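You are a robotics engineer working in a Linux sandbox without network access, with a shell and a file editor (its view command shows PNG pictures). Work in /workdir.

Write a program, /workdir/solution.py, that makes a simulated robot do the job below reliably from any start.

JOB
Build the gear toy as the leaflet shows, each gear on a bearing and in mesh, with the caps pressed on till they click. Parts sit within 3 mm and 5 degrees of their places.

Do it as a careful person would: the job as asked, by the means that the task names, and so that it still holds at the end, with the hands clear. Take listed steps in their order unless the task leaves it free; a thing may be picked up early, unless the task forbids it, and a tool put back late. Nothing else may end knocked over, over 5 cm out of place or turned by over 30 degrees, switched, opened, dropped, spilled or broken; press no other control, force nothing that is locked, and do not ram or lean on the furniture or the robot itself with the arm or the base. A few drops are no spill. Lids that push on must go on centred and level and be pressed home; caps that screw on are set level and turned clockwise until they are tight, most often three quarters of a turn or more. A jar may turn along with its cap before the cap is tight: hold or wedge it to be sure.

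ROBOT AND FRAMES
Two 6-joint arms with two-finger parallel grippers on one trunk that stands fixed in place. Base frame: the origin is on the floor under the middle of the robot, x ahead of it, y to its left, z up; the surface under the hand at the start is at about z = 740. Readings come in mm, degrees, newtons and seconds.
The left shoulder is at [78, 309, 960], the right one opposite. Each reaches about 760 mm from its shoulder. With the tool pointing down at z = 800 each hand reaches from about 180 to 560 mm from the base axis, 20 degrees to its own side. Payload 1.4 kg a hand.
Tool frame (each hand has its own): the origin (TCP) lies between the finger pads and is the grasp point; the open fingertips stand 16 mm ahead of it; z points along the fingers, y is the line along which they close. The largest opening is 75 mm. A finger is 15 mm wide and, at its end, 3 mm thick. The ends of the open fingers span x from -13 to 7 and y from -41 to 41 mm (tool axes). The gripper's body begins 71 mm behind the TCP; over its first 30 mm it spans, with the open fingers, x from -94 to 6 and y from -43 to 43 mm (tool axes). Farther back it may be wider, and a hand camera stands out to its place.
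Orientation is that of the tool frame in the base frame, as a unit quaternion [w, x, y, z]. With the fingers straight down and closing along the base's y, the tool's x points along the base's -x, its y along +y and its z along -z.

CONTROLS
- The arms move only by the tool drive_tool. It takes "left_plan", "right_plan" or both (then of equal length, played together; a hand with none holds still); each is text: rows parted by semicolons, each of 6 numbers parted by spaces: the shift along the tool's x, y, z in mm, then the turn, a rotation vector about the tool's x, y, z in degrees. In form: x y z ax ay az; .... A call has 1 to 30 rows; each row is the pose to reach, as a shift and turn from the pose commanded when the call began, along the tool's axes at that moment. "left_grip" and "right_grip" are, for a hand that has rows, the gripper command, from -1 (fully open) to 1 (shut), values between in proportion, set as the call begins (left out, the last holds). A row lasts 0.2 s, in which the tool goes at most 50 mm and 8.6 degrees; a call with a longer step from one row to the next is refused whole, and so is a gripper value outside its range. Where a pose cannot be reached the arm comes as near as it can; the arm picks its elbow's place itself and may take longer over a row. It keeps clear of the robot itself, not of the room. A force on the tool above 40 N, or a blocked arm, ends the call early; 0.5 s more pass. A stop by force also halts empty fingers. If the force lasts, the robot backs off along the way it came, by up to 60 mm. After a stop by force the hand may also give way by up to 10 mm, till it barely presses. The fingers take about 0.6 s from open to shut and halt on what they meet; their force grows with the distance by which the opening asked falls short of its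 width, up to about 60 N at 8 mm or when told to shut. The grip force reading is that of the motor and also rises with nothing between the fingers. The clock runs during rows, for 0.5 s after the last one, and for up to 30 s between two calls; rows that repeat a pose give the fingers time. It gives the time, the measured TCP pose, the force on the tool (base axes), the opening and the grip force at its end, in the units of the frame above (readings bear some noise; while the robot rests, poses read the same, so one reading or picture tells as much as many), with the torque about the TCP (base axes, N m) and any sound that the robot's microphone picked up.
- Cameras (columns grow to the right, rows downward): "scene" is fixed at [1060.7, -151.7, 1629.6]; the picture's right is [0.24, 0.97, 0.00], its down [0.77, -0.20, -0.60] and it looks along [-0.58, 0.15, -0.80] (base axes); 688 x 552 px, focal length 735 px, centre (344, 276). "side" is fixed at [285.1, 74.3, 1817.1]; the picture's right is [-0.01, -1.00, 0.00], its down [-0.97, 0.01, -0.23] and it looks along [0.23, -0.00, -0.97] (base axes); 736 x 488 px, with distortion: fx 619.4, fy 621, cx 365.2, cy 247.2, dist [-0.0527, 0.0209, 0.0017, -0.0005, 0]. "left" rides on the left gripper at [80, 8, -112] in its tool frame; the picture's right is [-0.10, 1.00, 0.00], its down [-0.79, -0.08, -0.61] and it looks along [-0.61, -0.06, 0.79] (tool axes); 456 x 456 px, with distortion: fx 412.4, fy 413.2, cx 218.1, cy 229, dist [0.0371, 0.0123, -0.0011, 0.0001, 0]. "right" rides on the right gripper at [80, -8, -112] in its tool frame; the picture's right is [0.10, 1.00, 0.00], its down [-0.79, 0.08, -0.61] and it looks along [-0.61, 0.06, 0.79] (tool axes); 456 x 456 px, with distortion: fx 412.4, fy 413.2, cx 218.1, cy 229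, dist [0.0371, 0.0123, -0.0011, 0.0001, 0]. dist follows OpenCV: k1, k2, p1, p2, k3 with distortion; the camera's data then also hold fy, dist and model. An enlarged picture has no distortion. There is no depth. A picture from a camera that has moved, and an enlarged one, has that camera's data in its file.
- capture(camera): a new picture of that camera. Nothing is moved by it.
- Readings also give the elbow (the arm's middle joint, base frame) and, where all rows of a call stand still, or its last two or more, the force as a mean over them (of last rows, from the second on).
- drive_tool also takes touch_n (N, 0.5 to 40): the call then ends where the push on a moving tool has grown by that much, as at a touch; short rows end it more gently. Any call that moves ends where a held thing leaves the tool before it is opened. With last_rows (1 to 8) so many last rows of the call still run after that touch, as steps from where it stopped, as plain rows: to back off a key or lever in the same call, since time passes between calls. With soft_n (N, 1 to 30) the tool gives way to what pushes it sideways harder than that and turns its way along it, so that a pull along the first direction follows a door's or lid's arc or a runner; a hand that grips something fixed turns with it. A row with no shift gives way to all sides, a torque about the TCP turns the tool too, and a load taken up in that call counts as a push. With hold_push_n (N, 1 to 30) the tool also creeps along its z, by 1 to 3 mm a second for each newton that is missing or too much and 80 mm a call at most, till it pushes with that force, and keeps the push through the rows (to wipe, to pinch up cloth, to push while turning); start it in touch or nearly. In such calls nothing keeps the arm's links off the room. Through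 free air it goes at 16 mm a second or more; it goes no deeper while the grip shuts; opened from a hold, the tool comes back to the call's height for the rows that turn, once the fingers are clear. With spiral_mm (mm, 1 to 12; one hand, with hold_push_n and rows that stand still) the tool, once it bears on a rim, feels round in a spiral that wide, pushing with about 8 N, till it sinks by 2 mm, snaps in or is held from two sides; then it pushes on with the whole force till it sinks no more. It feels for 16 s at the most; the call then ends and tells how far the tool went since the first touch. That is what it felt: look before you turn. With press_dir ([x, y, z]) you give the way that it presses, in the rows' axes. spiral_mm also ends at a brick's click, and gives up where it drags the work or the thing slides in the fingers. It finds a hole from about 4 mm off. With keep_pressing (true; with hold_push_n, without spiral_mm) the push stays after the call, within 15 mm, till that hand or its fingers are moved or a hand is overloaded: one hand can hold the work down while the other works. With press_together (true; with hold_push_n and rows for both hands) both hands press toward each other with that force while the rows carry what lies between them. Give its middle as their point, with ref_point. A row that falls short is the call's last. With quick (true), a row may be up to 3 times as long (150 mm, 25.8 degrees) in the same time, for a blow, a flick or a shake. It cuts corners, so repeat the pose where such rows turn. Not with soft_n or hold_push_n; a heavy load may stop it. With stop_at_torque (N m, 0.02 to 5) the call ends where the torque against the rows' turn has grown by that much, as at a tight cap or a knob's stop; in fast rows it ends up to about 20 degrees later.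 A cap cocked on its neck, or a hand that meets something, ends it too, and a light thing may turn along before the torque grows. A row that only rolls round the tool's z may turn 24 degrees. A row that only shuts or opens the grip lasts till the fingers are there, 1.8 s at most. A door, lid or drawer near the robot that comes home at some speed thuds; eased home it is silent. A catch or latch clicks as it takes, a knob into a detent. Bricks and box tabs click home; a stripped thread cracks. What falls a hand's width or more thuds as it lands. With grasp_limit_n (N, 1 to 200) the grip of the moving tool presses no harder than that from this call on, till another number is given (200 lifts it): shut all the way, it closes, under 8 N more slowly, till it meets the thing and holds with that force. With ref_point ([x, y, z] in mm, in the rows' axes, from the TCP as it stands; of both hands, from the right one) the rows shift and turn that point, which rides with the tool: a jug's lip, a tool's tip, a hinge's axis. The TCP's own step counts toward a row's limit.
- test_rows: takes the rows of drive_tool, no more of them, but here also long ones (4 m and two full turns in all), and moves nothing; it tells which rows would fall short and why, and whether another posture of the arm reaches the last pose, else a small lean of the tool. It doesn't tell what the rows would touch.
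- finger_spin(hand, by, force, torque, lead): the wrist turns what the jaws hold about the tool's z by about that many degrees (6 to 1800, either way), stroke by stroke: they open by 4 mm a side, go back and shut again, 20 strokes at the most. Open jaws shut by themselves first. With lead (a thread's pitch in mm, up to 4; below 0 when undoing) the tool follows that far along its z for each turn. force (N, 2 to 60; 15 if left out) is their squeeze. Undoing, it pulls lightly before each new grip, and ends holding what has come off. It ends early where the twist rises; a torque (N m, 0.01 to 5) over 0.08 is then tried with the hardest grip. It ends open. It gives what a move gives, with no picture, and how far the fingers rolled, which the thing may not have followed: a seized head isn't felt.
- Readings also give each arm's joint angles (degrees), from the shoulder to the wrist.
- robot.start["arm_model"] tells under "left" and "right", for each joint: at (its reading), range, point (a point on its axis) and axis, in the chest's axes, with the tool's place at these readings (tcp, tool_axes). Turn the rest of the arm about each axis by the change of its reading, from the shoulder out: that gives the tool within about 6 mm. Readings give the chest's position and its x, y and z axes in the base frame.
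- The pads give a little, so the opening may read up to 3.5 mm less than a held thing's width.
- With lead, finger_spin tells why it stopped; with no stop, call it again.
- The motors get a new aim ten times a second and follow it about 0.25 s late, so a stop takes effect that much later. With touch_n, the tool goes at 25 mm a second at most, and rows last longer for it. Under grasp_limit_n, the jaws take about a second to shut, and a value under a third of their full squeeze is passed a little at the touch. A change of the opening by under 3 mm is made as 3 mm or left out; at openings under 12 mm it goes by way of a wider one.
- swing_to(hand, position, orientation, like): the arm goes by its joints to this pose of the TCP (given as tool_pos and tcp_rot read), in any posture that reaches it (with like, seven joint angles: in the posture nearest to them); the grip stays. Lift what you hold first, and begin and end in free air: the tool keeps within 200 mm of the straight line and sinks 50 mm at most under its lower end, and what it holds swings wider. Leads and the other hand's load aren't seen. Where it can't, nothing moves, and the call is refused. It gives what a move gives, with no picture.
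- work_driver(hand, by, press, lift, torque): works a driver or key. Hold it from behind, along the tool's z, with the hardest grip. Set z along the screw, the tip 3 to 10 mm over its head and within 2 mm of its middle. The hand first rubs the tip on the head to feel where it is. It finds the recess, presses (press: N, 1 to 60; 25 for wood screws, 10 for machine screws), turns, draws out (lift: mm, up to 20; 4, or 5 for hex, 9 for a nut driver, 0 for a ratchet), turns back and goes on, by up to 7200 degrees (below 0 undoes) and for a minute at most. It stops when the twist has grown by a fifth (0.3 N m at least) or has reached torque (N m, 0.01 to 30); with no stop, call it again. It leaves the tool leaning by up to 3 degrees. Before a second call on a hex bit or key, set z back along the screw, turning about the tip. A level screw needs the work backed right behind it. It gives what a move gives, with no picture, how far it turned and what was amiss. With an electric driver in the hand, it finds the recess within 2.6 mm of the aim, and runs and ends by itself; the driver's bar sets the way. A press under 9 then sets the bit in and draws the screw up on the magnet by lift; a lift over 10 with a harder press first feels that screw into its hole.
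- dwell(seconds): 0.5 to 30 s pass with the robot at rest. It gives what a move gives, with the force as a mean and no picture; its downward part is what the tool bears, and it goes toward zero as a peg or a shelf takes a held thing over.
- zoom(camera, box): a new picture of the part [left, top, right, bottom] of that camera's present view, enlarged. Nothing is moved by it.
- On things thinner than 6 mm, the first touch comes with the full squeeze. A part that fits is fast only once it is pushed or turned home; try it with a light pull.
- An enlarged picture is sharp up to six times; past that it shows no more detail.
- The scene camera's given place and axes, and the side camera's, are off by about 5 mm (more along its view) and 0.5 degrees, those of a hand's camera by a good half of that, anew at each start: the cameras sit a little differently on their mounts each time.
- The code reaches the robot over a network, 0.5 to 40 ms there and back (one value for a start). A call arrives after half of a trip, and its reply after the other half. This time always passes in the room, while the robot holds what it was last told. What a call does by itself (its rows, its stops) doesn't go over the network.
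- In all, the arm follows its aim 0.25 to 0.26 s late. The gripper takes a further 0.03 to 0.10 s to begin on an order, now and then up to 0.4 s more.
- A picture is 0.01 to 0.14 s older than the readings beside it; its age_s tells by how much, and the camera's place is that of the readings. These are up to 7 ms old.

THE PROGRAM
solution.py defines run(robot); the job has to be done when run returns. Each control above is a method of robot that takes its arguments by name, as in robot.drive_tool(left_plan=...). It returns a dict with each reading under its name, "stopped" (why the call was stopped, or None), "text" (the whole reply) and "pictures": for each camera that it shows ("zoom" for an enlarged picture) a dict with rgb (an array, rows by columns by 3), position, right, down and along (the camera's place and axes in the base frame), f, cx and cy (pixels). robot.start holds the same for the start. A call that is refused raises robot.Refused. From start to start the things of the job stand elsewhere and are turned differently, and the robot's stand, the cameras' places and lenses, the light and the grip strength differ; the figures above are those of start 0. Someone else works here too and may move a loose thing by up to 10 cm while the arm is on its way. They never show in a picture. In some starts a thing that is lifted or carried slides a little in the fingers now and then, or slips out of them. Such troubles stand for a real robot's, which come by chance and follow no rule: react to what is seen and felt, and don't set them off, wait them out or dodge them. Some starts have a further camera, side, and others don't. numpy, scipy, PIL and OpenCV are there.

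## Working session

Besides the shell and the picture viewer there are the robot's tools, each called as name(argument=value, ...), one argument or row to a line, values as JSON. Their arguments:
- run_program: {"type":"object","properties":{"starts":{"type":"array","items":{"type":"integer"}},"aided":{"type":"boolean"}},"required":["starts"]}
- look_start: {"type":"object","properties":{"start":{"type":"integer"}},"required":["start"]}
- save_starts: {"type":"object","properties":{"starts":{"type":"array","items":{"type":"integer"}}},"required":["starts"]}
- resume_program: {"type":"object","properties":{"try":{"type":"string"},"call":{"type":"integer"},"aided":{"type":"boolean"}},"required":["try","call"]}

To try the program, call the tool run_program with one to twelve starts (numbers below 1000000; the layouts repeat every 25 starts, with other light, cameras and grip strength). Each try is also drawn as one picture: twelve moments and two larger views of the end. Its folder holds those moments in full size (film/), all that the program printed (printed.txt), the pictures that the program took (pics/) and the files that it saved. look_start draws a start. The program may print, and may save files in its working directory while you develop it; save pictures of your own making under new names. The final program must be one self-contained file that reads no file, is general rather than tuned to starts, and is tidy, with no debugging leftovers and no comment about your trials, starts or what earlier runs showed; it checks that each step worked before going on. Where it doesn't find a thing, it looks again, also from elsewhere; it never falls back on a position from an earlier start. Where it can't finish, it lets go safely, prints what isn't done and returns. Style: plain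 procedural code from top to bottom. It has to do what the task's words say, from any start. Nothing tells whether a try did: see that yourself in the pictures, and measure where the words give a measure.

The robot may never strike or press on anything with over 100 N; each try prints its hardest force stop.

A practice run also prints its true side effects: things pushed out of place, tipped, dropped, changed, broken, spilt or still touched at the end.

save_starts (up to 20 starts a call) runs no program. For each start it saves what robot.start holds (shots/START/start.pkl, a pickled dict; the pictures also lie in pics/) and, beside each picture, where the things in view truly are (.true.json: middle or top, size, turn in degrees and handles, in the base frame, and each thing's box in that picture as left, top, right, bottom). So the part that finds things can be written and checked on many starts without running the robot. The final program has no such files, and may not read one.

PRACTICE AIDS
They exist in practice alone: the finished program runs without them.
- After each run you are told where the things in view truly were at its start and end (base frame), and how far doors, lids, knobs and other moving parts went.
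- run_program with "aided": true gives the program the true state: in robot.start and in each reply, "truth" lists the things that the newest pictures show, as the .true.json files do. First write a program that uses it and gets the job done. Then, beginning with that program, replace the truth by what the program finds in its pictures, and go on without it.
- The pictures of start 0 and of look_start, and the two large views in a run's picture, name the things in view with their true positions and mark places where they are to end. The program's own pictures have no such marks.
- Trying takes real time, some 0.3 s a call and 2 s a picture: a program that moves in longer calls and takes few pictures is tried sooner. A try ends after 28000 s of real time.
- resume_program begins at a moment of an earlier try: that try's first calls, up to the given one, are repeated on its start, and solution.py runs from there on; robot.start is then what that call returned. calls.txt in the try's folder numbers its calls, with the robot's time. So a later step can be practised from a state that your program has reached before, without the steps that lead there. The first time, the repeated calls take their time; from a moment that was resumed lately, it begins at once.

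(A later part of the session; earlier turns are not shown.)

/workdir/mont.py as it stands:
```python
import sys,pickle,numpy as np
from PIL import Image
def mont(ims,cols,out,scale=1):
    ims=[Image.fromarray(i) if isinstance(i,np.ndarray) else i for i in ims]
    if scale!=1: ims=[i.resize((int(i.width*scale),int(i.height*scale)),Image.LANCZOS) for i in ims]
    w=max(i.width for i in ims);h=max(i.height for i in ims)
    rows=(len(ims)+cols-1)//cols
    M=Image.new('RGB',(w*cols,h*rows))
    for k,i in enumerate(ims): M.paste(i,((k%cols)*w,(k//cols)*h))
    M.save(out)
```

```bash
cd /workdir; grep -v '^left\|^chest' runs/003_start0/printed.txt | head -48; cat runs/003_start0/calls.txt | cut -c1-200; ls runs/003_start0/pics; python3 -c "
from mont import *
import glob
f=sorted(glob.glob('runs/003_start0/pics/00[1-9]*.png')+glob.glob('runs/003_start0/pics/01*.png'));print(f)
mont([Image.open(x) for x in f],2,'m1.png')"
```

```text
/workdir/runs/003_start0 ['.link', 'solution.py', 'printed.txt', 'pics'] 2
## swing 0.61 [] None
t: 1.0
right_tool_pos: [479.5, -49.9, 900.8]
right_tcp_rot: [0.207, -0.251, 0.944, 0.058]
right_force: [-3.5, -2.7, -0.4]
right_torque: [0.03, -0.01, -0.01]
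right_grip_width: 75.1
right_finger_force: 0.0
right_joint angles: [30.7, 36.7, 0.0, 74.9, 43.7, 90.1, 0.9]
right_elbow: [213.0, -208.9, 1172.1]
## cap 0.62 ['right'] None
taken
## drive 0.52 [] None
t: 2.0
right_tool_pos: [482.8, -48.5, 891.8]
right_tcp_rot: [0.208, -0.25, 0.944, 0.058]
right_force: [-1.6, -0.4, 1.2]
right_torque: [-0.03, 0.06, 0.02]
right_grip_width: 22.1
right_finger_force: 0.1
right_joint angles: [30.7, 37.8, 0.0, 75.2, 42.1, 90.1, 1.0]
right_elbow: [216.0, -207.3, 1169.0]
right joints allow a turn about the tool's z of: [120.0, -120.0]
## drive30 3.02 [] None
t: 8.5
right_tool_pos: [482.8, -48.6, 891.6]
right_tcp_rot: [0.208, -0.25, 0.944, 0.058]
right_force: [-0.5, -0.5, 1.0]
right_mean force: [-0.8, -0.45, 0.63]
right_torque: [0.03, -0.01, -0.03]
right_grip_width: 22.1
right_finger_force: 0.0
right_joint angles: [30.7, 37.8, 0.0, 75.2, 42.1, 90.1, 1.0]
right_elbow: [216.0, -207.3, 1169.0]
right joints allow a turn about the tool's z of: [120.0, -120.0]
## zoom 0.48 ['zoom'] None
3.04 times; it has an f, cx and cy of its own
## dwell 0.75 [] None
t: 10.0
right_tool_pos: [482.8, -48.7, 891.5]
right_tcp_rot: [0.208, -0.25, 0.944, 0.058]
right_force: [-0.4, -0.4, -0.1]
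right_mean force: [-0.79, -0.56, 0.69]
right_torque: [0.02, 0.05, 0.01]
right_grip_width: 22.1
right_finger_force: 0.0
right_joint angles: [30.7, 37.8, 0.0, 75.2, 42.1, 90.1, 1.0]
1 1.0 s swing_to
2 1.1 s capture
3 2.0 s drive_tool
4 8.5 s drive_tool
5 8.5 s zoom
6 10.0 s dwell
7 10.1 s test_rows
8 10.1 s capture
9 11.0 s drive_tool
10 11.0 s zoom
000_left.json
000_left.png
000_right.json
000_right.png
000_scene.json
000_scene.png
000_side.json
000_side.png
002_right.json
002_right.png
006_zoom.json
006_zoom.png
009_scene.json
009_scene.png
011_zoom.json
011_zoom.png
['runs/003_start0/pics/002_right.png', 'runs/003_start0/pics/006_zoom.png', 'runs/003_start0/pics/009_scene.png', 'runs/003_start0/pics/011_zoom.png']
```

View /workdir/m1.png

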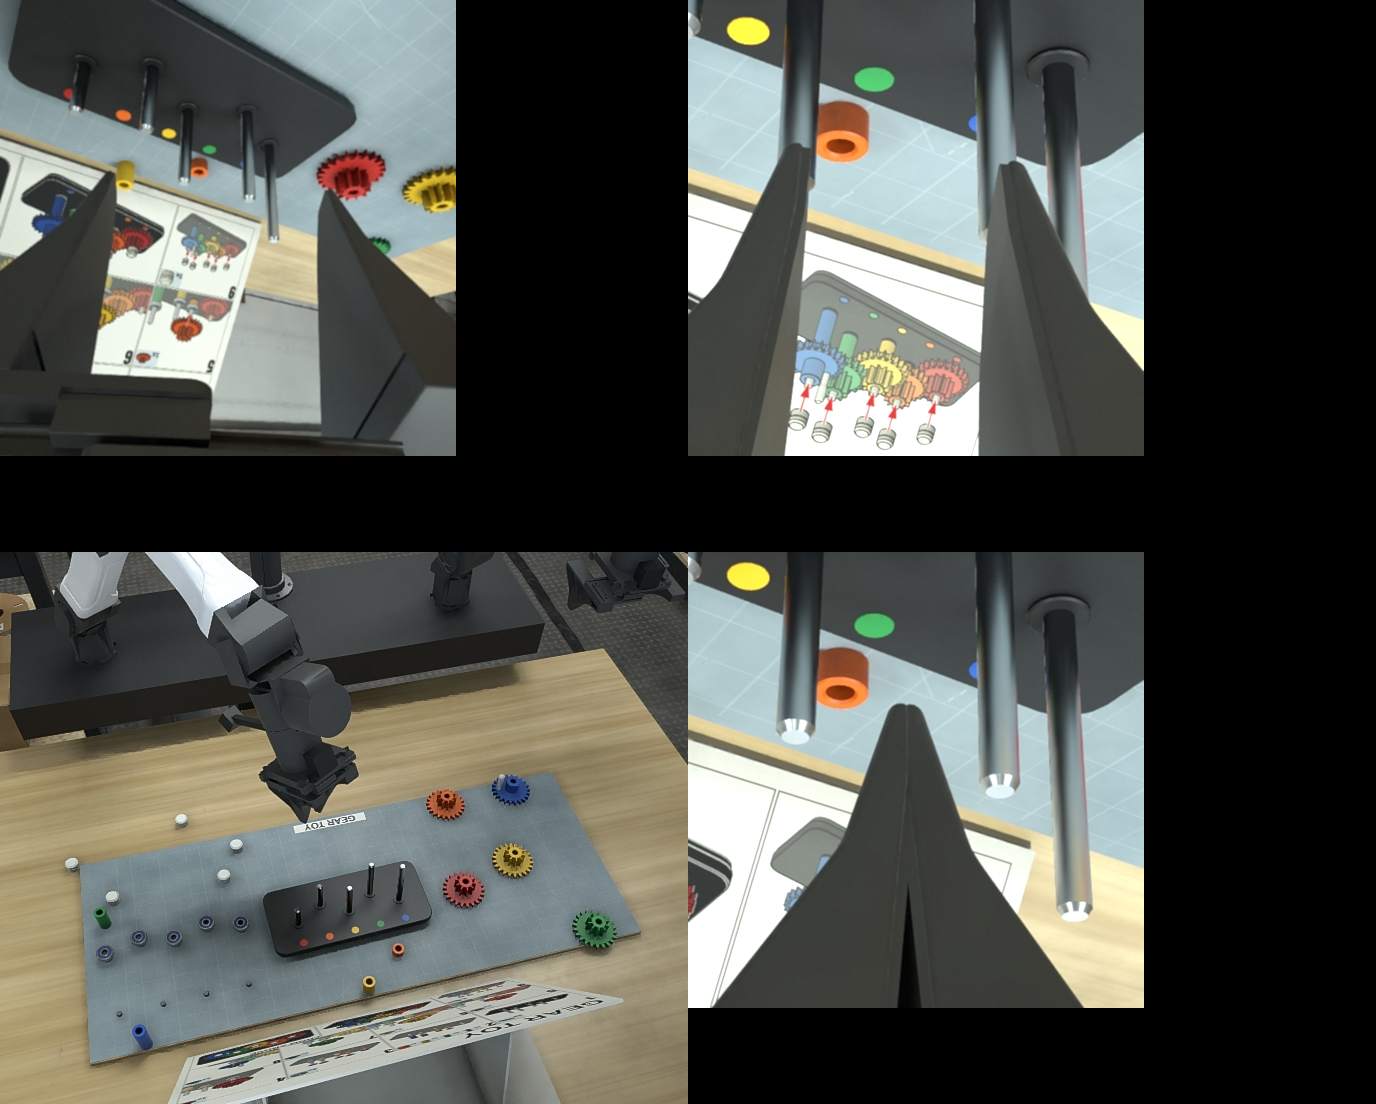

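```bash
cd /workdir; cat > solution.py <<'EOF'
import numpy as np,time,os,pickle
from scipy.spatial.transform import Rotation as Rot
def rot(a,deg): return Rot.from_rotvec(np.array(a,float)*np.radians(deg)).as_matrix()
def ori(yaw,pitch): return rot([0,0,1],yaw)@rot([0,1,0],-pitch)@np.diag([-1.,1,-1])
def run(robot):
    log=[]
    rng=np.random.default_rng(0)
    def swing(h,p,R): return robot.swing_to(hand=h,position=[float(x) for x in p],orientation=list(Rot.from_matrix(R).as_quat(scalar_first=True)))
    def rec(tag,h,r,p,R,boxes=([0,0,456,456],)):
        pics=[robot.zoom(camera=h,box=b)['pictures']['zoom'] for b in boxes]
        log.append(dict(tag=tag,h=h,r={k:v for k,v in r.items() if k not in('text','pictures')},p=p.copy(),R=R.copy(),pics=pics))
    B=np.array([560,-14,780.])
    home={'left':[250,430,1000],'right':[250,-430,1000]}
    for h,sg in (('right',-1),('left',1)):
        swing('right',home['right'],ori(0,0));swing('left',home['left'],ori(0,0))
        n=0
        while n<22:
            p=np.array([rng.uniform(300,540),sg*rng.uniform(-100,330),rng.uniform(890,1000)])
            d=B-p;yaw=np.degrees(np.arctan2(d[1],d[0]))+rng.uniform(-12,12)
            el=np.degrees(np.arctan2(np.hypot(d[0],d[1])+120,-d[2]+70))
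            pitch=el-37.5+rng.uniform(8,20)
            if pitch>48 or np.hypot(p[0]-60,p[1]-sg*300)>450+3.5*pitch: continue
            R=ori(yaw,pitch)
            try: r=swing(h,p,R)
            except robot.Refused as e: print('ref',p,yaw,pitch,e);continue
            n+=1
            rec('far',h,r,p,R,([0,0,456,456],[114,0,342,228]))
        if h=='right':
            p=np.array([470,-80,890.]);R=ori(30,30);r=swing(h,p,R);rec('small0',h,r,p,R,([114,0,342,228],))
            for ax in range(3):
                for s in (0.5,0.5,1,1,2,-0.5,-0.5,-1,-1,-2,-2,2):
                    d=np.zeros(3);d[ax]=s;dt=R.T@d
                    r=robot.drive_tool(right_plan='%.3f %.3f %.3f 0 0 0'%tuple(dt));p=p+d
                    print(ax,s,np.round(np.array(r['right_tool_pos'])-p,1),r['right_force'],r['t'])
                    rec('small',h,r,p,R,([114,0,342,228],))
    pickle.dump(log,open('log.pkl','wb'))
EOF
```

```text
(no output)
```

run_program(
  starts=[0,25,50],
)

```text
start 0: the program ran to its end; ended at 89 s after 210 calls; force stops 0; side effects: none; picture: runs/004_start0/film.png
truly, at the start (base frame, mm): gear toy base middle [560.0, -14.0, 798.0], turned 91.0 degrees; skate bearing middle [550.0, -160.0, 760.0], turned -90.0 degrees; double gear middle [569.0, 154.0, 762.0], turned 170.0 degrees; axle spacer middle [638.0, 36.0, 754.0], turned -97.0 degrees; skate bearing middle [538.0, -205.0, 760.0], turned -90.0 degrees; double gear middle [417.0, 180.0, 762.0], turned -9.0 degrees; axle spacer middle [679.0, -16.0, 760.0], turned -139.0 degrees; skate bearing middle [550.0, -250.0, 760.0], turned -90.0 degrees; double gear middle [540.0, 240.0, 762.0], turned -16.0 degrees; axle spacer middle [499.0, -339.0, 765.0], turned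 -53.0 degrees; skate bearing middle [538.0, -295.0, 760.0], turned -90.0 degrees; double gear middle [673.0, 305.0, 762.0], turned -134.0 degrees; axle spacer middle [682.0, -301.0, 771.0], turned 97.0 degrees; skate bearing middle [550.0, -340.0, 760.0], turned -90.0 degrees; crank gear middle [414.0, 289.0, 768.0], turned -106.0 degrees; axle cap middle [418.0, -144.0, 756.0], turned 6.0 degrees
truly, at the end (base frame, mm): gear toy base middle [560.0, -14.0, 798.0], turned 91.0 degrees; skate bearing middle [550.0, -160.0, 760.0], turned -90.0 degrees; double gear middle [569.0, 154.0, 762.0], turned 170.0 degrees; axle spacer middle [638.0, 36.0, 754.0], turned -97.0 degrees; skate bearing middle [538.0, -205.0, 760.0], turned -90.0 degrees; double gear middle [417.0, 180.0, 762.0], turned -9.0 degrees; axle spacer middle [679.0, -16.0, 760.0], turned -139.0 degrees; skate bearing middle [550.0, -250.0, 760.0], turned -90.0 degrees; double gear middle [540.0, 240.0, 762.0], turned -16.0 degrees; axle spacer middle [499.0, -339.0, 765.0], turned -53.0 degrees; skate bearing middle [538.0, -295.0, 760.0], turned -90.0 degrees; double gear middle [673.0, 305.0, 762.0], turned -134.0 degrees; axle spacer middle [682.0, -301.0, 771.0], turned 97.0 degrees; skate bearing middle [550.0, -340.0, 760.0], turned -90.0 degrees; crank gear middle [414.0, 289.0, 768.0], turned -106.0 degrees; axle cap middle [418.0, -144.0, 756.0], turned 6.0 degrees
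0 0.5 [-1.3  0.6  1.1] [-1.6, -1.0, 0.2] 32.1
0 0.5 [-0.8  0.5  0.8] [-1.9, -1.4, 0.4] 32.9
0 1 [-1.2  0.4 -0.1] [-2.5, -0.9, -0.2] 33.6
0 1 [-1.3  0.5  0.7] [-3.9, -1.7, 0.3] 34.4
0 2 [-1.4  0.4 -0.6] [-4.0, -1.1, 0.2] 35.1
0 -0.5 [-0.4  0.4 -0.2] [-2.6, -0.8, -0.6] 35.9
0 -0.5 [-0.2  1.1  0.1] [-2.1, -0.7, -0.3] 36.6
0 -1 [-0.8  1.4 -1. ] [2.0, 1.0, -0.7] 37.4
0 -1 [-1.4  1.  -1.5] [3.0, 0.2, 0.0] 38.1
0 -2 [-1.9 -0.5 -1.9] [3.0, 1.7, -0.1] 38.9
0 -2 [-1.8 -0.5 -1.4] [2.3, 1.6, -0.8] 39.6
0 2 [-1.2  0.   0. ] [-3.1, -1.6, 0.1] 40.4
1 0.5 [-0.4  0.3  0.8] [-3.0, -0.5, -1.1] 41.2
1 0.5 [-0.6  0.   0.8] [-0.9, -0.7, 0.8] 41.9
1 1 [-0.6 -1.   0.8] [0.6, -0.4, 0.4] 42.7
1 1 [-0.2 -0.3  1. ] [-2.8, -1.5, -1.1] 43.4
1 2 [0.4 0.3 1. ] [-2.2, -0.9, -0.1] 44.2
1 -0.5 [0.5 0.5 1. ] [0.0, -0.1, 0.8] 44.9
1 -0.5 [0.5 1.  1. ] [-0.3, -0.1, 0.9] 45.7
1 -1 [0.2 0.5 0.3] [0.3, 1.2, 0.5] 46.4
1 -1 [-0.6 -0.7 -1.8] [-1.9, 0.0, -0.1] 47.2
1 -2 [-0.6  0.1 -1.6] [2.7, 1.3, 0.2] 48.0
1 -2 [-0.2  0.6 -0.8] [2.6, 1.7, -0.6] 48.7
1 2 [-1.3 -0.2 -1.3] [-0.8, -1.5, -0.2] 49.5
2 0.5 [-1.3 -0.2 -1.8] [-1.2, -0.5, -0.5] 50.2
2 0.5 [-1.   0.2 -1.8] [-2.0, -0.8, -0.2] 51.0
2 1 [-1.   1.5 -1.8] [-0.7, -1.0, -0.9] 51.7
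2 1 [-0.8  0.9 -2.3] [0.5, 0.3, -0.4] 52.5
2 2 [-0.3  1.1 -2.8] [0.0, 0.0, -0.6] 53.2
2 -0.5 [-0.3  1.1 -2.3] [0.0, 0.1, -1.2] 54.0
2 -0.5 [ 0.3  0.5 -1.2] [-1.0, -0.3, -0.8] 54.7
2 -1 [ 0.3  0.5 -0.1] [-0.4, -0.2, -0.3] 55.5
2 -1 [-1.  -0.1 -0.2] [2.0, 0.9, -0.5] 56.2
2 -2 [-1.   0.6  0.8] [1.3, 0.7, 1.1] 57.0
2 -2 [-0.5 -0.3  1.4] [0.3, 0.3, 1.0] 57.8
2 2 [-0.2 -0.5 -0.3] [-2.2, -1.1, 0.4] 58.5

start 25: the program ran to its end; ended at 90 s after 210 calls; force stops 0; side effects: none; picture: runs/004_start25/film.png
truly, at the start (base frame, mm): gear toy base middle [560.0, -14.0, 798.0], turned 91.0 degrees; skate bearing middle [550.0, -160.0, 760.0], turned -90.0 degrees; double gear middle [569.0, 154.0, 762.0], turned 170.0 degrees; axle spacer middle [638.0, 36.0, 754.0], turned -97.0 degrees; skate bearing middle [538.0, -205.0, 760.0], turned -90.0 degrees; double gear middle [417.0, 180.0, 762.0], turned -9.0 degrees; axle spacer middle [679.0, -16.0, 760.0], turned -139.0 degrees; skate bearing middle [550.0, -250.0, 760.0], turned -90.0 degrees; double gear middle [540.0, 240.0, 762.0], turned -16.0 degrees; axle spacer middle [499.0, -339.0, 765.0], turned -53.0 degrees; skate bearing middle [538.0, -295.0, 760.0], turned -90.0 degrees; double gear middle [673.0, 305.0, 762.0], turned -134.0 degrees; axle spacer middle [682.0, -301.0, 771.0], turned 97.0 degrees; skate bearing middle [550.0, -340.0, 760.0], turned -90.0 degrees; crank gear middle [414.0, 289.0, 768.0], turned -106.0 degrees; axle cap middle [418.0, -144.0, 756.0], turned 6.0 degrees
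truly, at the end (base frame, mm): gear toy base middle [560.0, -14.0, 798.0], turned 91.0 degrees; skate bearing middle [550.0, -160.0, 760.0], turned -90.0 degrees; double gear middle [569.0, 154.0, 762.0], turned 170.0 degrees; axle spacer middle [638.0, 36.0, 754.0], turned -97.0 degrees; skate bearing middle [538.0, -205.0, 760.0], turned -90.0 degrees; double gear middle [417.0, 180.0, 762.0], turned -9.0 degrees; axle spacer middle [679.0, -16.0, 760.0], turned -139.0 degrees; skate bearing middle [550.0, -250.0, 760.0], turned -90.0 degrees; double gear middle [540.0, 240.0, 762.0], turned -16.0 degrees; axle spacer middle [499.0, -339.0, 765.0], turned -53.0 degrees; skate bearing middle [538.0, -295.0, 760.0], turned -90.0 degrees; double gear middle [673.0, 305.0, 762.0], turned -134.0 degrees; axle spacer middle [682.0, -301.0, 771.0], turned 97.0 degrees; skate bearing middle [550.0, -340.0, 760.0], turned -90.0 degrees; crank gear middle [414.0, 289.0, 768.0], turned -106.0 degrees; axle cap middle [418.0, -144.0, 756.0], turned 6.0 degrees
0 0.5 [-0.7  0.4  1.4] [-1.6, -0.9, 1.0] 32.9
0 0.5 [-1.2  0.4  1.3] [-0.9, 0.3, 0.7] 33.6
0 1 [-1.8 -0.5  0.3] [-1.3, -0.5, -0.5] 34.4
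0 1 [-1.7 -0.2  0.9] [-2.6, -0.8, -0.4] 35.1
0 2 [-0.3  0.7  1.4] [-3.2, -1.6, -0.5] 35.9
0 -0.5 [0.2 0.8 1.5] [-2.6, -1.6, -0.3] 36.6
0 -0.5 [0.4 1.  1.3] [-0.9, -1.0, 0.9] 37.4
0 -1 [-1.3  0.7 -1.2] [-2.7, -1.5, -0.3] 38.3
0 -1 [ 0.2  0.9 -0.7] [-0.4, -0.4, -0.8] 39.1
0 -2 [-1.   0.2 -2.1] [2.5, 1.2, 0.6] 39.8
0 -2 [-1.6 -0.3 -1.9] [3.1, 1.4, 0.5] 40.6
0 2 [-1.8 -0.8 -0.9] [-2.5, -1.2, -0.7] 41.3
1 0.5 [-0.7  0.5  0.4] [-1.6, 0.0, -0.5] 42.1
1 0.5 [-0.7  0.1  0.4] [-1.5, -1.0, -0.6] 42.9
1 1 [-0.7 -0.2  0. ] [-2.0, 0.0, -0.1] 43.6
1 1 [-0.2  0.3 -0.1] [-1.9, -2.2, 0.2] 44.4
1 2 [0.4 0.6 1. ] [-2.9, -1.6, 0.2] 45.1
1 -0.5 [0.4 1.2 1. ] [-2.0, -0.9, -1.2] 45.8
1 -0.5 [0.1 1.4 0.6] [-0.6, -0.1, 0.9] 46.6
1 -1 [1.  0.9 0.7] [-0.9, -0.7, 0.2] 47.3
1 -1 [0.6 0.6 0. ] [0.1, 0.2, -0.5] 48.1
1 -2 [-0.3  1.  -1.3] [2.3, 2.0, -0.7] 48.8
1 -2 [-0.6  0.7 -1.5] [2.0, 1.7, -0.3] 49.6
1 2 [ 0.2  0.  -0.6] [-0.8, -0.1, -0.9] 50.3
2 0.5 [ 0.2  0.1 -1. ] [-0.2, -0.5, -1.2] 51.1
2 0.5 [ 0.1  0.3 -1.4] [-0.3, -0.9, 0.0] 51.8
2 1 [ 0.7  0.  -1.1] [-1.5, -1.1, -0.6] 52.6
2 1 [ 0.3  0.1 -1.4] [0.3, 0.1, -1.4] 53.3
2 2 [-0.5 -0.3 -2. ] [-1.7, -1.3, -0.9] 54.1
2 -0.5 [-0.3  0.  -1.2] [-0.8, 0.0, -1.5] 54.8
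2 -0.5 [-0.3  0.1 -0.7] [-0.8, -0.3, -0.6] 55.6
2 -1 [-0.5  0.1  0.1] [1.1, 0.6, 0.1] 56.3
2 -1 [-0.8 -0.2  0.3] [0.2, -0.7, 1.6] 57.1
2 -2 [-0.8  0.5  1.8] [-0.5, -0.5, 0.7] 57.9
2 -2 [-1.  -0.5  2.1] [0.7, 0.0, 1.5] 58.6
2 2 [-0.5  0.3  0.8] [-0.6, 0.0, 0.2] 59.4

start 50: the program ran to its end; ended at 86 s after 210 calls; force stops 0; side effects: none; picture: runs/004_start50/film.png
truly, at the start (base frame, mm): gear toy base middle [560.0, -14.0, 798.0], turned 91.0 degrees; skate bearing middle [550.0, -160.0, 760.0], turned -90.0 degrees; double gear middle [569.0, 154.0, 762.0], turned 170.0 degrees; axle spacer middle [638.0, 36.0, 754.0], turned -97.0 degrees; skate bearing middle [538.0, -205.0, 760.0], turned -90.0 degrees; double gear middle [417.0, 180.0, 762.0], turned -9.0 degrees; axle spacer middle [679.0, -16.0, 760.0], turned -139.0 degrees; skate bearing middle [550.0, -250.0, 760.0], turned -90.0 degrees; double gear middle [540.0, 240.0, 762.0], turned -16.0 degrees; axle spacer middle [499.0, -339.0, 765.0], turned -53.0 degrees; skate bearing middle [538.0, -295.0, 760.0], turned -90.0 degrees; double gear middle [673.0, 305.0, 762.0], turned -134.0 degrees; axle spacer middle [682.0, -301.0, 771.0], turned 97.0 degrees; skate bearing middle [550.0, -340.0, 760.0], turned -90.0 degrees; crank gear middle [414.0, 289.0, 768.0], turned -106.0 degrees; axle cap middle [418.0, -144.0, 756.0], turned 6.0 degrees
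truly, at the end (base frame, mm): gear toy base middle [560.0, -14.0, 798.0], turned 91.0 degrees; skate bearing middle [550.0, -160.0, 760.0], turned -90.0 degrees; double gear middle [569.0, 154.0, 762.0], turned 170.0 degrees; axle spacer middle [638.0, 36.0, 754.0], turned -97.0 degrees; skate bearing middle [538.0, -205.0, 760.0], turned -90.0 degrees; double gear middle [417.0, 180.0, 762.0], turned -9.0 degrees; axle spacer middle [679.0, -16.0, 760.0], turned -139.0 degrees; skate bearing middle [550.0, -250.0, 760.0], turned -90.0 degrees; double gear middle [540.0, 240.0, 762.0], turned -16.0 degrees; axle spacer middle [499.0, -339.0, 765.0], turned -53.0 degrees; skate bearing middle [538.0, -295.0, 760.0], turned -90.0 degrees; double gear middle [673.0, 305.0, 762.0], turned -134.0 degrees; axle spacer middle [682.0, -301.0, 771.0], turned 97.0 degrees; skate bearing middle [550.0, -340.0, 760.0], turned -90.0 degrees; crank gear middle [414.0, 289.0, 768.0], turned -106.0 degrees; axle cap middle [418.0, -144.0, 756.0], turned 6.0 degrees
0 0.5 [-0.5  0.7  1.4] [0.3, 0.3, 0.6] 31.2
0 0.5 [-0.9  0.7  1.2] [-2.9, -2.0, -0.4] 31.9
0 1 [-1.9  0.7  1.2] [-1.5, -1.0, 0.1] 32.6
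0 1 [-0.7  0.8  1.7] [-3.0, -0.9, -0.8] 33.4
0 2 [-0.3  1.9  1.4] [-2.0, -1.6, 0.6] 34.1
0 -0.5 [0.3 1.9 1.5] [-2.2, -1.0, -0.7] 34.8
0 -0.5 [0.8 1.9 1.5] [-2.4, -1.7, 0.2] 35.5
0 -1 [0.8 1.8 0.5] [2.0, 0.0, 0.3] 36.2
0 -1 [ 0.1  1.1 -0.7] [2.0, 2.0, -0.4] 37.0
0 -2 [-0.2  0.9 -1.2] [2.6, 1.5, 0.3] 37.7
0 -2 [-0.3 -0.2 -1.1] [2.8, 1.4, -0.5] 38.4
0 2 [-0.7  0.9  0.6] [-1.5, -0.8, -0.2] 39.2
1 0.5 [-0.7  0.4  0.6] [-0.8, -0.9, -0.4] 39.9
1 0.5 [-1.   0.8  0.7] [-1.7, -1.5, 0.2] 40.6
1 1 [-1.3  0.4  0.5] [-1.3, -1.3, 0.2] 41.4
1 1 [-0.3  0.   1.1] [-2.7, -1.8, -0.7] 42.1
1 2 [0.3 0.2 0.9] [-0.8, -0.9, -0.5] 42.8
1 -0.5 [0.3 0.7 0.9] [-1.0, -1.1, -0.8] 43.5
1 -0.5 [-0.2  0.7  0.3] [1.2, 0.4, 0.3] 44.3
1 -1 [0.3 0.7 0.6] [0.4, 0.4, -0.1] 45.0
1 -1 [-0.2  0.4 -0.4] [2.0, 0.5, 1.0] 45.7
1 -2 [-1.  -0.7 -0.3] [3.1, 2.3, -0.2] 46.4
1 -2 [-1.7  0.  -1. ] [3.3, 2.3, -0.1] 47.2
1 2 [-1.8 -1.2 -1. ] [1.2, 0.5, -0.3] 47.9
2 0.5 [-1.5 -0.6 -0.7] [-0.1, -0.7, -0.7] 48.6
2 0.5 [-0.5  0.  -0.1] [-0.9, -0.6, 0.2] 49.3
2 1 [-0.5  0.  -1. ] [-0.7, -0.9, -1.4] 50.0
2 1 [-0.2 -0.4 -0.9] [2.4, 1.3, -1.1] 50.8
2 2 [-0.1  0.  -1.7] [-1.7, -0.6, -0.9] 51.5
2 -0.5 [-0.1  0.  -1.1] [-0.1, 0.2, -1.5] 52.2
2 -0.5 [ 0.   0.  -0.6] [-0.1, -0.4, -2.0] 52.9
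2 -1 [-0.2  0.3  0.2] [-1.4, 0.1, -0.2] 53.6
2 -1 [-0.1  0.2  0.8] [-0.7, -0.2, 0.0] 54.4
2 -2 [-0.7 -0.6  1.4] [0.1, 0.2, 0.2] 55.1
2 -2 [-0.8 -0.2  1.6] [0.9, 0.2, 1.0] 55.8
2 2 [-0.5 -1.  -0.3] [-1.8, -0.4, -0.7] 56.5
```

```bash
cd /workdir; ls runs; ls -la --time-style=full-iso runs/00[456]*/ | grep 'pkl\|solution'; cat runs/004*/printed.txt
```

```text
002_start0
003_start0
004_start0
004_start25
004_start50
-rw-r--r-- 1 agent agent 78115464 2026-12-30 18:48:42.401940305 +0000 log.pkl
-rw-r--r-- 1 agent agent     2119 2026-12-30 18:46:57.206943001 +0000 solution.py
-rw-r--r-- 1 agent agent 78115464 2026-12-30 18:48:35.241940003 +0000 log.pkl
-rw-r--r-- 1 agent agent     2119 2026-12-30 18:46:57.850812641 +0000 solution.py
-rw-r--r-- 1 agent agent 78115464 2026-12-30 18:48:40.569940228 +0000 log.pkl
-rw-r--r-- 1 agent agent     2119 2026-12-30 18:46:57.714359974 +0000 solution.py
0 0.5 [-1.3  0.6  1.1] [-1.6, -1.0, 0.2] 32.1
0 0.5 [-0.8  0.5  0.8] [-1.9, -1.4, 0.4] 32.9
0 1 [-1.2  0.4 -0.1] [-2.5, -0.9, -0.2] 33.6
0 1 [-1.3  0.5  0.7] [-3.9, -1.7, 0.3] 34.4
0 2 [-1.4  0.4 -0.6] [-4.0, -1.1, 0.2] 35.1
0 -0.5 [-0.4  0.4 -0.2] [-2.6, -0.8, -0.6] 35.9
0 -0.5 [-0.2  1.1  0.1] [-2.1, -0.7, -0.3] 36.6
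0 -1 [-0.8  1.4 -1. ] [2.0, 1.0, -0.7] 37.4
0 -1 [-1.4  1.  -1.5] [3.0, 0.2, 0.0] 38.1
0 -2 [-1.9 -0.5 -1.9] [3.0, 1.7, -0.1] 38.9
0 -2 [-1.8 -0.5 -1.4] [2.3, 1.6, -0.8] 39.6
0 2 [-1.2  0.   0. ] [-3.1, -1.6, 0.1] 40.4
1 0.5 [-0.4  0.3  0.8] [-3.0, -0.5, -1.1] 41.2
1 0.5 [-0.6  0.   0.8] [-0.9, -0.7, 0.8] 41.9
1 1 [-0.6 -1.   0.8] [0.6, -0.4, 0.4] 42.7
1 1 [-0.2 -0.3  1. ] [-2.8, -1.5, -1.1] 43.4
1 2 [0.4 0.3 1. ] [-2.2, -0.9, -0.1] 44.2
1 -0.5 [0.5 0.5 1. ] [0.0, -0.1, 0.8] 44.9
1 -0.5 [0.5 1.  1. ] [-0.3, -0.1, 0.9] 45.7
1 -1 [0.2 0.5 0.3] [0.3, 1.2, 0.5] 46.4
1 -1 [-0.6 -0.7 -1.8] [-1.9, 0.0, -0.1] 47.2
1 -2 [-0.6  0.1 -1.6] [2.7, 1.3, 0.2] 48.0
1 -2 [-0.2  0.6 -0.8] [2.6, 1.7, -0.6] 48.7
1 2 [-1.3 -0.2 -1.3] [-0.8, -1.5, -0.2] 49.5
2 0.5 [-1.3 -0.2 -1.8] [-1.2, -0.5, -0.5] 50.2
2 0.5 [-1.   0.2 -1.8] [-2.0, -0.8, -0.2] 51.0
2 1 [-1.   1.5 -1.8] [-0.7, -1.0, -0.9] 51.7
2 1 [-0.8  0.9 -2.3] [0.5, 0.3, -0.4] 52.5
2 2 [-0.3  1.1 -2.8] [0.0, 0.0, -0.6] 53.2
2 -0.5 [-0.3  1.1 -2.3] [0.0, 0.1, -1.2] 54.0
2 -0.5 [ 0.3  0.5 -1.2] [-1.0, -0.3, -0.8] 54.7
2 -1 [ 0.3  0.5 -0.1] [-0.4, -0.2, -0.3] 55.5
2 -1 [-1.  -0.1 -0.2] [2.0, 0.9, -0.5] 56.2
2 -2 [-1.   0.6  0.8] [1.3, 0.7, 1.1] 57.0
2 -2 [-0.5 -0.3  1.4] [0.3, 0.3, 1.0] 57.8
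2 2 [-0.2 -0.5 -0.3] [-2.2, -1.1, 0.4] 58.5
0 0.5 [-0.7  0.4  1.4] [-1.6, -0.9, 1.0] 32.9
0 0.5 [-1.2  0.4  1.3] [-0.9, 0.3, 0.7] 33.6
0 1 [-1.8 -0.5  0.3] [-1.3, -0.5, -0.5] 34.4
0 1 [-1.7 -0.2  0.9] [-2.6, -0.8, -0.4] 35.1
0 2 [-0.3  0.7  1.4] [-3.2, -1.6, -0.5] 35.9
0 -0.5 [0.2 0.8 1.5] [-2.6, -1.6, -0.3] 36.6
0 -0.5 [0.4 1.  1.3] [-0.9, -1.0, 0.9] 37.4
0 -1 [-1.3  0.7 -1.2] [-2.7, -1.5, -0.3] 38.3
0 -1 [ 0.2  0.9 -0.7] [-0.4, -0.4, -0.8] 39.1
0 -2 [-1.   0.2 -2.1] [2.5, 1.2, 0.6] 39.8
0 -2 [-1.6 -0.3 -1.9] [3.1, 1.4, 0.5] 40.6
0 2 [-1.8 -0.8 -0.9] [-2.5, -1.2, -0.7] 41.3
1 0.5 [-0.7  0.5  0.4] [-1.6, 0.0, -0.5] 42.1
1 0.5 [-0.7  0.1  0.4] [-1.5, -1.0, -0.6] 42.9
1 1 [-0.7 -0.2  0. ] [-2.0, 0.0, -0.1] 43.6
1 1 [-0.2  0.3 -0.1] [-1.9, -2.2, 0.2] 44.4
1 2 [0.4 0.6 1. ] [-2.9, -1.6, 0.2] 45.1
1 -0.5 [0.4 1.2 1. ] [-2.0, -0.9, -1.2] 45.8
1 -0.5 [0.1 1.4 0.6] [-0.6, -0.1, 0.9] 46.6
1 -1 [1.  0.9 0.7] [-0.9, -0.7, 0.2] 47.3
1 -1 [0.6 0.6 0. ] [0.1, 0.2, -0.5] 48.1
1 -2 [-0.3  1.  -1.3] [2.3, 2.0, -0.7] 48.8
1 -2 [-0.6  0.7 -1.5] [2.0, 1.7, -0.3] 49.6
1 2 [ 0.2  0.  -0.6] [-0.8, -0.1, -0.9] 50.3
2 0.5 [ 0.2  0.1 -1. ] [-0.2, -0.5, -1.2] 51.1
2 0.5 [ 0.1  0.3 -1.4] [-0.3, -0.9, 0.0] 51.8
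2 1 [ 0.7  0.  -1.1] [-1.5, -1.1, -0.6] 52.6
2 1 [ 0.3  0.1 -1.4] [0.3, 0.1, -1.4] 53.3
2 2 [-0.5 -0.3 -2. ] [-1.7, -1.3, -0.9] 54.1
2 -0.5 [-0.3  0.  -1.2] [-0.8, 0.0, -1.5] 54.8
2 -0.5 [-0.3  0.1 -0.7] [-0.8, -0.3, -0.6] 55.6
2 -1 [-0.5  0.1  0.1] [1.1, 0.6, 0.1] 56.3
2 -1 [-0.8 -0.2  0.3] [0.2, -0.7, 1.6] 57.1
2 -2 [-0.8  0.5  1.8] [-0.5, -0.5, 0.7] 57.9
2 -2 [-1.  -0.5  2.1] [0.7, 0.0, 1.5] 58.6
2 2 [-0.5  0.3  0.8] [-0.6, 0.0, 0.2] 59.4
0 0.5 [-0.5  0.7  1.4] [0.3, 0.3, 0.6] 31.2
0 0.5 [-0.9  0.7  1.2] [-2.9, -2.0, -0.4] 31.9
0 1 [-1.9  0.7  1.2] [-1.5, -1.0, 0.1] 32.6
0 1 [-0.7  0.8  1.7] [-3.0, -0.9, -0.8] 33.4
0 2 [-0.3  1.9  1.4] [-2.0, -1.6, 0.6] 34.1
0 -0.5 [0.3 1.9 1.5] [-2.2, -1.0, -0.7] 34.8
0 -0.5 [0.8 1.9 1.5] [-2.4, -1.7, 0.2] 35.5
0 -1 [0.8 1.8 0.5] [2.0, 0.0, 0.3] 36.2
0 -1 [ 0.1  1.1 -0.7] [2.0, 2.0, -0.4] 37.0
0 -2 [-0.2  0.9 -1.2] [2.6, 1.5, 0.3] 37.7
0 -2 [-0.3 -0.2 -1.1] [2.8, 1.4, -0.5] 38.4
0 2 [-0.7  0.9  0.6] [-1.5, -0.8, -0.2] 39.2
1 0.5 [-0.7  0.4  0.6] [-0.8, -0.9, -0.4] 39.9
1 0.5 [-1.   0.8  0.7] [-1.7, -1.5, 0.2] 40.6
1 1 [-1.3  0.4  0.5] [-1.3, -1.3, 0.2] 41.4
1 1 [-0.3  0.   1.1] [-2.7, -1.8, -0.7] 42.1
1 2 [0.3 0.2 0.9] [-0.8, -0.9, -0.5] 42.8
1 -0.5 [0.3 0.7 0.9] [-1.0, -1.1, -0.8] 43.5
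1 -0.5 [-0.2  0.7  0.3] [1.2, 0.4, 0.3] 44.3
1 -1 [0.3 0.7 0.6] [0.4, 0.4, -0.1] 45.0
1 -1 [-0.2  0.4 -0.4] [2.0, 0.5, 1.0] 45.7
1 -2 [-1.  -0.7 -0.3] [3.1, 2.3, -0.2] 46.4
1 -2 [-1.7  0.  -1. ] [3.3, 2.3, -0.1] 47.2
1 2 [-1.8 -1.2 -1. ] [1.2, 0.5, -0.3] 47.9
2 0.5 [-1.5 -0.6 -0.7] [-0.1, -0.7, -0.7] 48.6
2 0.5 [-0.5  0.  -0.1] [-0.9, -0.6, 0.2] 49.3
2 1 [-0.5  0.  -1. ] [-0.7, -0.9, -1.4] 50.0
2 1 [-0.2 -0.4 -0.9] [2.4, 1.3, -1.1] 50.8
2 2 [-0.1  0.  -1.7] [-1.7, -0.6, -0.9] 51.5
2 -0.5 [-0.1  0.  -1.1] [-0.1, 0.2, -1.5] 52.2
2 -0.5 [ 0.   0.  -0.6] [-0.1, -0.4, -2.0] 52.9
2 -1 [-0.2  0.3  0.2] [-1.4, 0.1, -0.2] 53.6
2 -1 [-0.1  0.2  0.8] [-0.7, -0.2, 0.0] 54.4
2 -2 [-0.7 -0.6  1.4] [0.1, 0.2, 0.2] 55.1
2 -2 [-0.8 -0.2  1.6] [0.9, 0.2, 1.0] 55.8
2 2 [-0.5 -1.  -0.3] [-1.8, -0.4, -0.7] 56.5
```

```bash
cd /workdir; python3 -c "
from mont import *
L=pickle.load(open('runs/004_start25/log.pkl','rb'))
F=[l for l in L if l['tag']=='far']
mont([l['pics'][k]['rgb'] for l in F[::6] for k in (0,1)],4,'m1.png')
p=F[0]['pics'][0];print({k:v for k,v in p.items() if k!='rgb'})
p=F[0]['pics'][1];print({k:v for k,v in p.items() if k!='rgb'})
"; df -h /workdir | tail -1
```

```text
{'position': array([327.3,  -1.7, 949.9]), 'right': array([ 0.0979,  0.9938, -0.0524]), 'down': array([0.3663, 0.0131, 0.9304]), 'along': array([ 0.9253, -0.1103, -0.3627]), 'f': 417.5, 'cx': 218.3, 'cy': 228.5, 'age_s': 0.032}
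{'position': array([327.1,  -1.6, 950. ]), 'right': array([ 0.0974,  0.9938, -0.0523]), 'down': array([0.3663, 0.0132, 0.9304]), 'along': array([ 0.9253, -0.1098, -0.3627]), 'f': 827.3, 'cx': 208.3, 'cy': 455.0, 'age_s': 0.028}
/dev/vda        252G  1.8G   80G   3% /
```

View /workdir/m1.png

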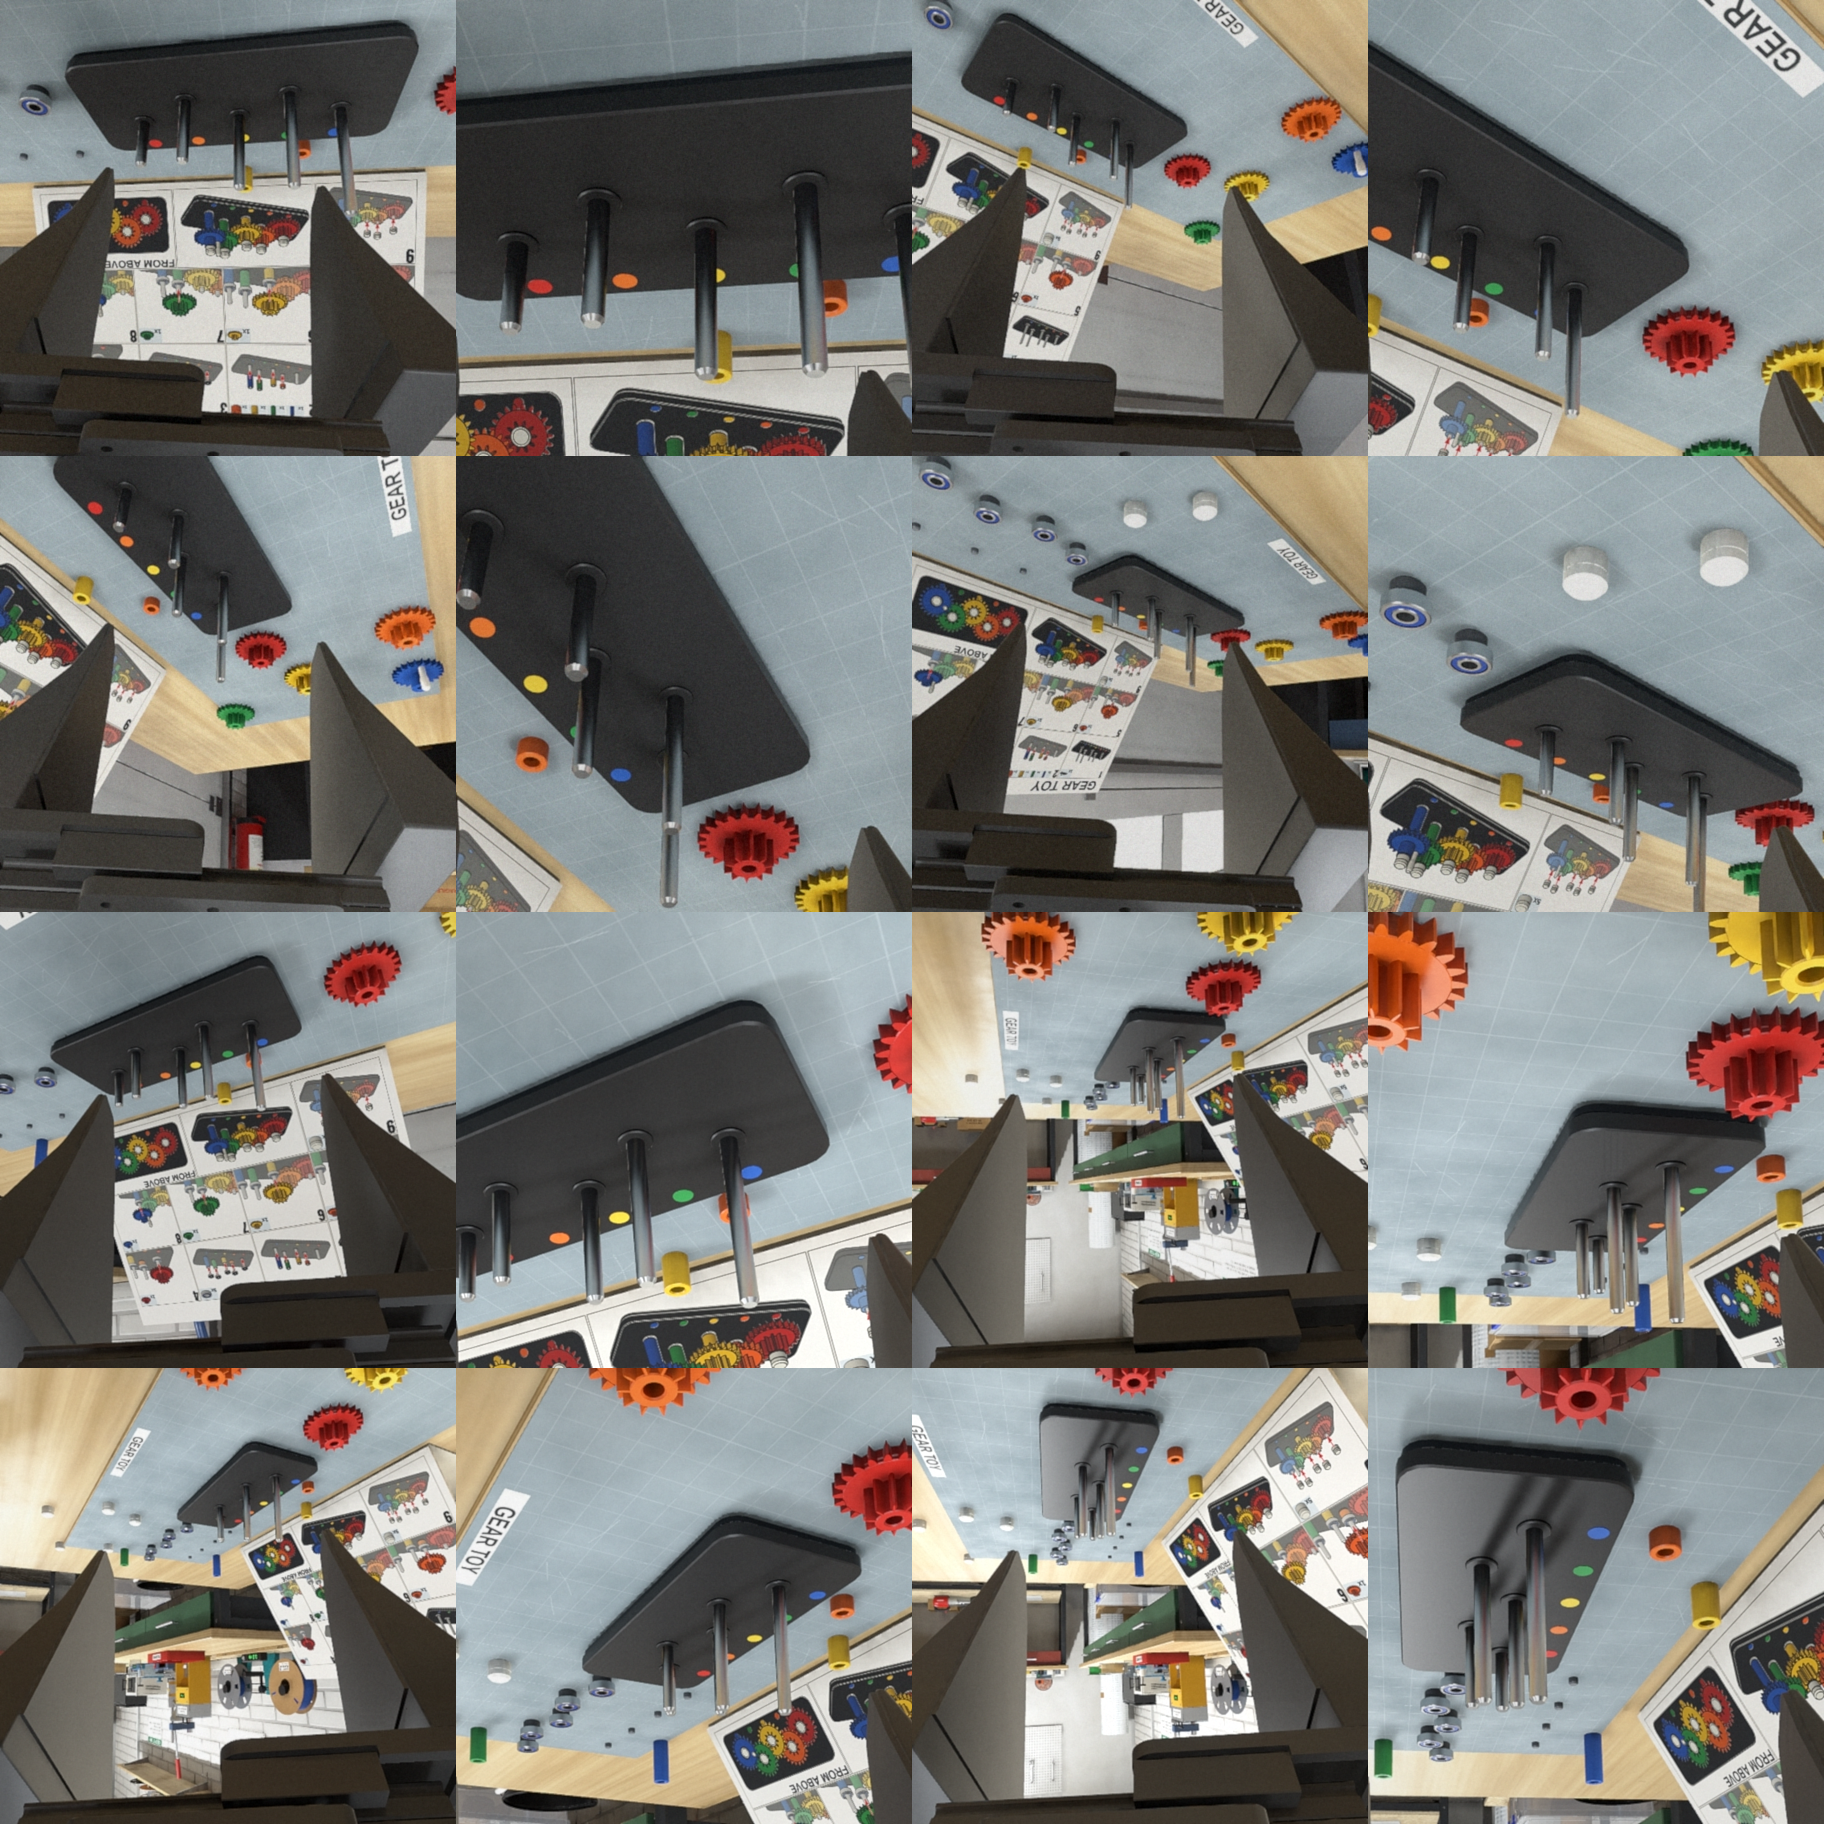

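```bash
cd /workdir; cat > t1.py <<'EOF'
import json,numpy as np
from scipy.optimize import least_squares
from kin import rot
def cam(n): return json.load(open(f'runs/002_start0/pics/{n:03d}_zoom.json'))
A,B=cam(5),cam(9)
def proj(c,P,d):
    R=np.array([c['right'],c['down'],c['along']]);X=(P-np.array(c['position'])-d)@R.T
    return X[:,:2]/X[:,2:]*c['f']+[c['cx'],c['cy']]
a=np.array([(553,132),(452,135),(351,138),(250,141),(148,143),(573,187),(475,240),(368,174),(265,229),(154,161),(559,213),(460,273),(355,219),(256,279),(151,226)],float)
b=np.array([(167,412),(267,388),(364,364),(461,340),(556,316),(142,285),(227,195),(343,203),(426,113),(546,120),(147,338),(230,267),(341,291),(419,221),(530,245)],float)
def model(g):
    dx,dy,doty,h0,dh=g
    P=[[(i-2)*dx,doty,0] for i in range(5)]+[[(i-2)*dx,dy*(1 if i%2 else -1),h0+dh*i] for i in range(5)]+[[(i-2)*dx,dy*(1 if i%2 else -1),1] for i in range(5)]
    return np.array(P)
def res(x):
    P=model(x[:5])@rot([0,0,1],x[5]).T+[560,-14,761]
    return np.r_[(proj(A,P,x[6:9])-a).ravel(),(proj(B,P,x[9:12])-b).ravel(),x[6:12]/8]
r=least_squares(res,[35,10,-38,42,11,91,0,0,0,0,0,0]);print(r.x.round(2),r.fun.round(1))
EOF
python3 t1.py
python3 -c "
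from mont import *
L=pickle.load(open('runs/004_start0/log.pkl','rb'))
F=[l for l in L if l['tag']=='small']
a=Image.open('runs/003_start0/pics/011_zoom.png')
b=Image.open('runs/002_start0/pics/008_zoom.png').crop((60,140,650,370))
mont([a.resize((912,912),Image.LANCZOS),b.resize((1180,460),Image.LANCZOS)],2,'m1.png')"
```

```text
[ 3.549e+01  1.025e+01 -4.012e+01  3.652e+01  1.135e+01  9.123e+01
  5.750e+00  2.460e+00  3.000e-02  5.430e+00  5.370e+00 -8.800e-01] [-0.4 -0.2 -0.5 -0.2 -0.6 -0.2 -0.8 -0.3  0.   0.7  0.4 -0.9  0.8 -0.4
  0.7  0.1  0.6 -0.4  0.8  0.5 -0.5  0.3  0.1  0.5 -0.2  0.4 -0.6  0.6
 -0.  -0.6  0.  -0.4 -0.9 -0.5  0.1 -0.3 -0.1  0.1  0.7  0.8 -0.1  0.5
 -0.1  0.5 -0.9  0.1 -0.2  0.2 -0.9 -0.4  0.1 -0.6  0.4 -0.9  0.1  0.
  1.1  0.3  0.8  0.7  0.7  0.3  0.   0.7  0.7 -0.1]
```

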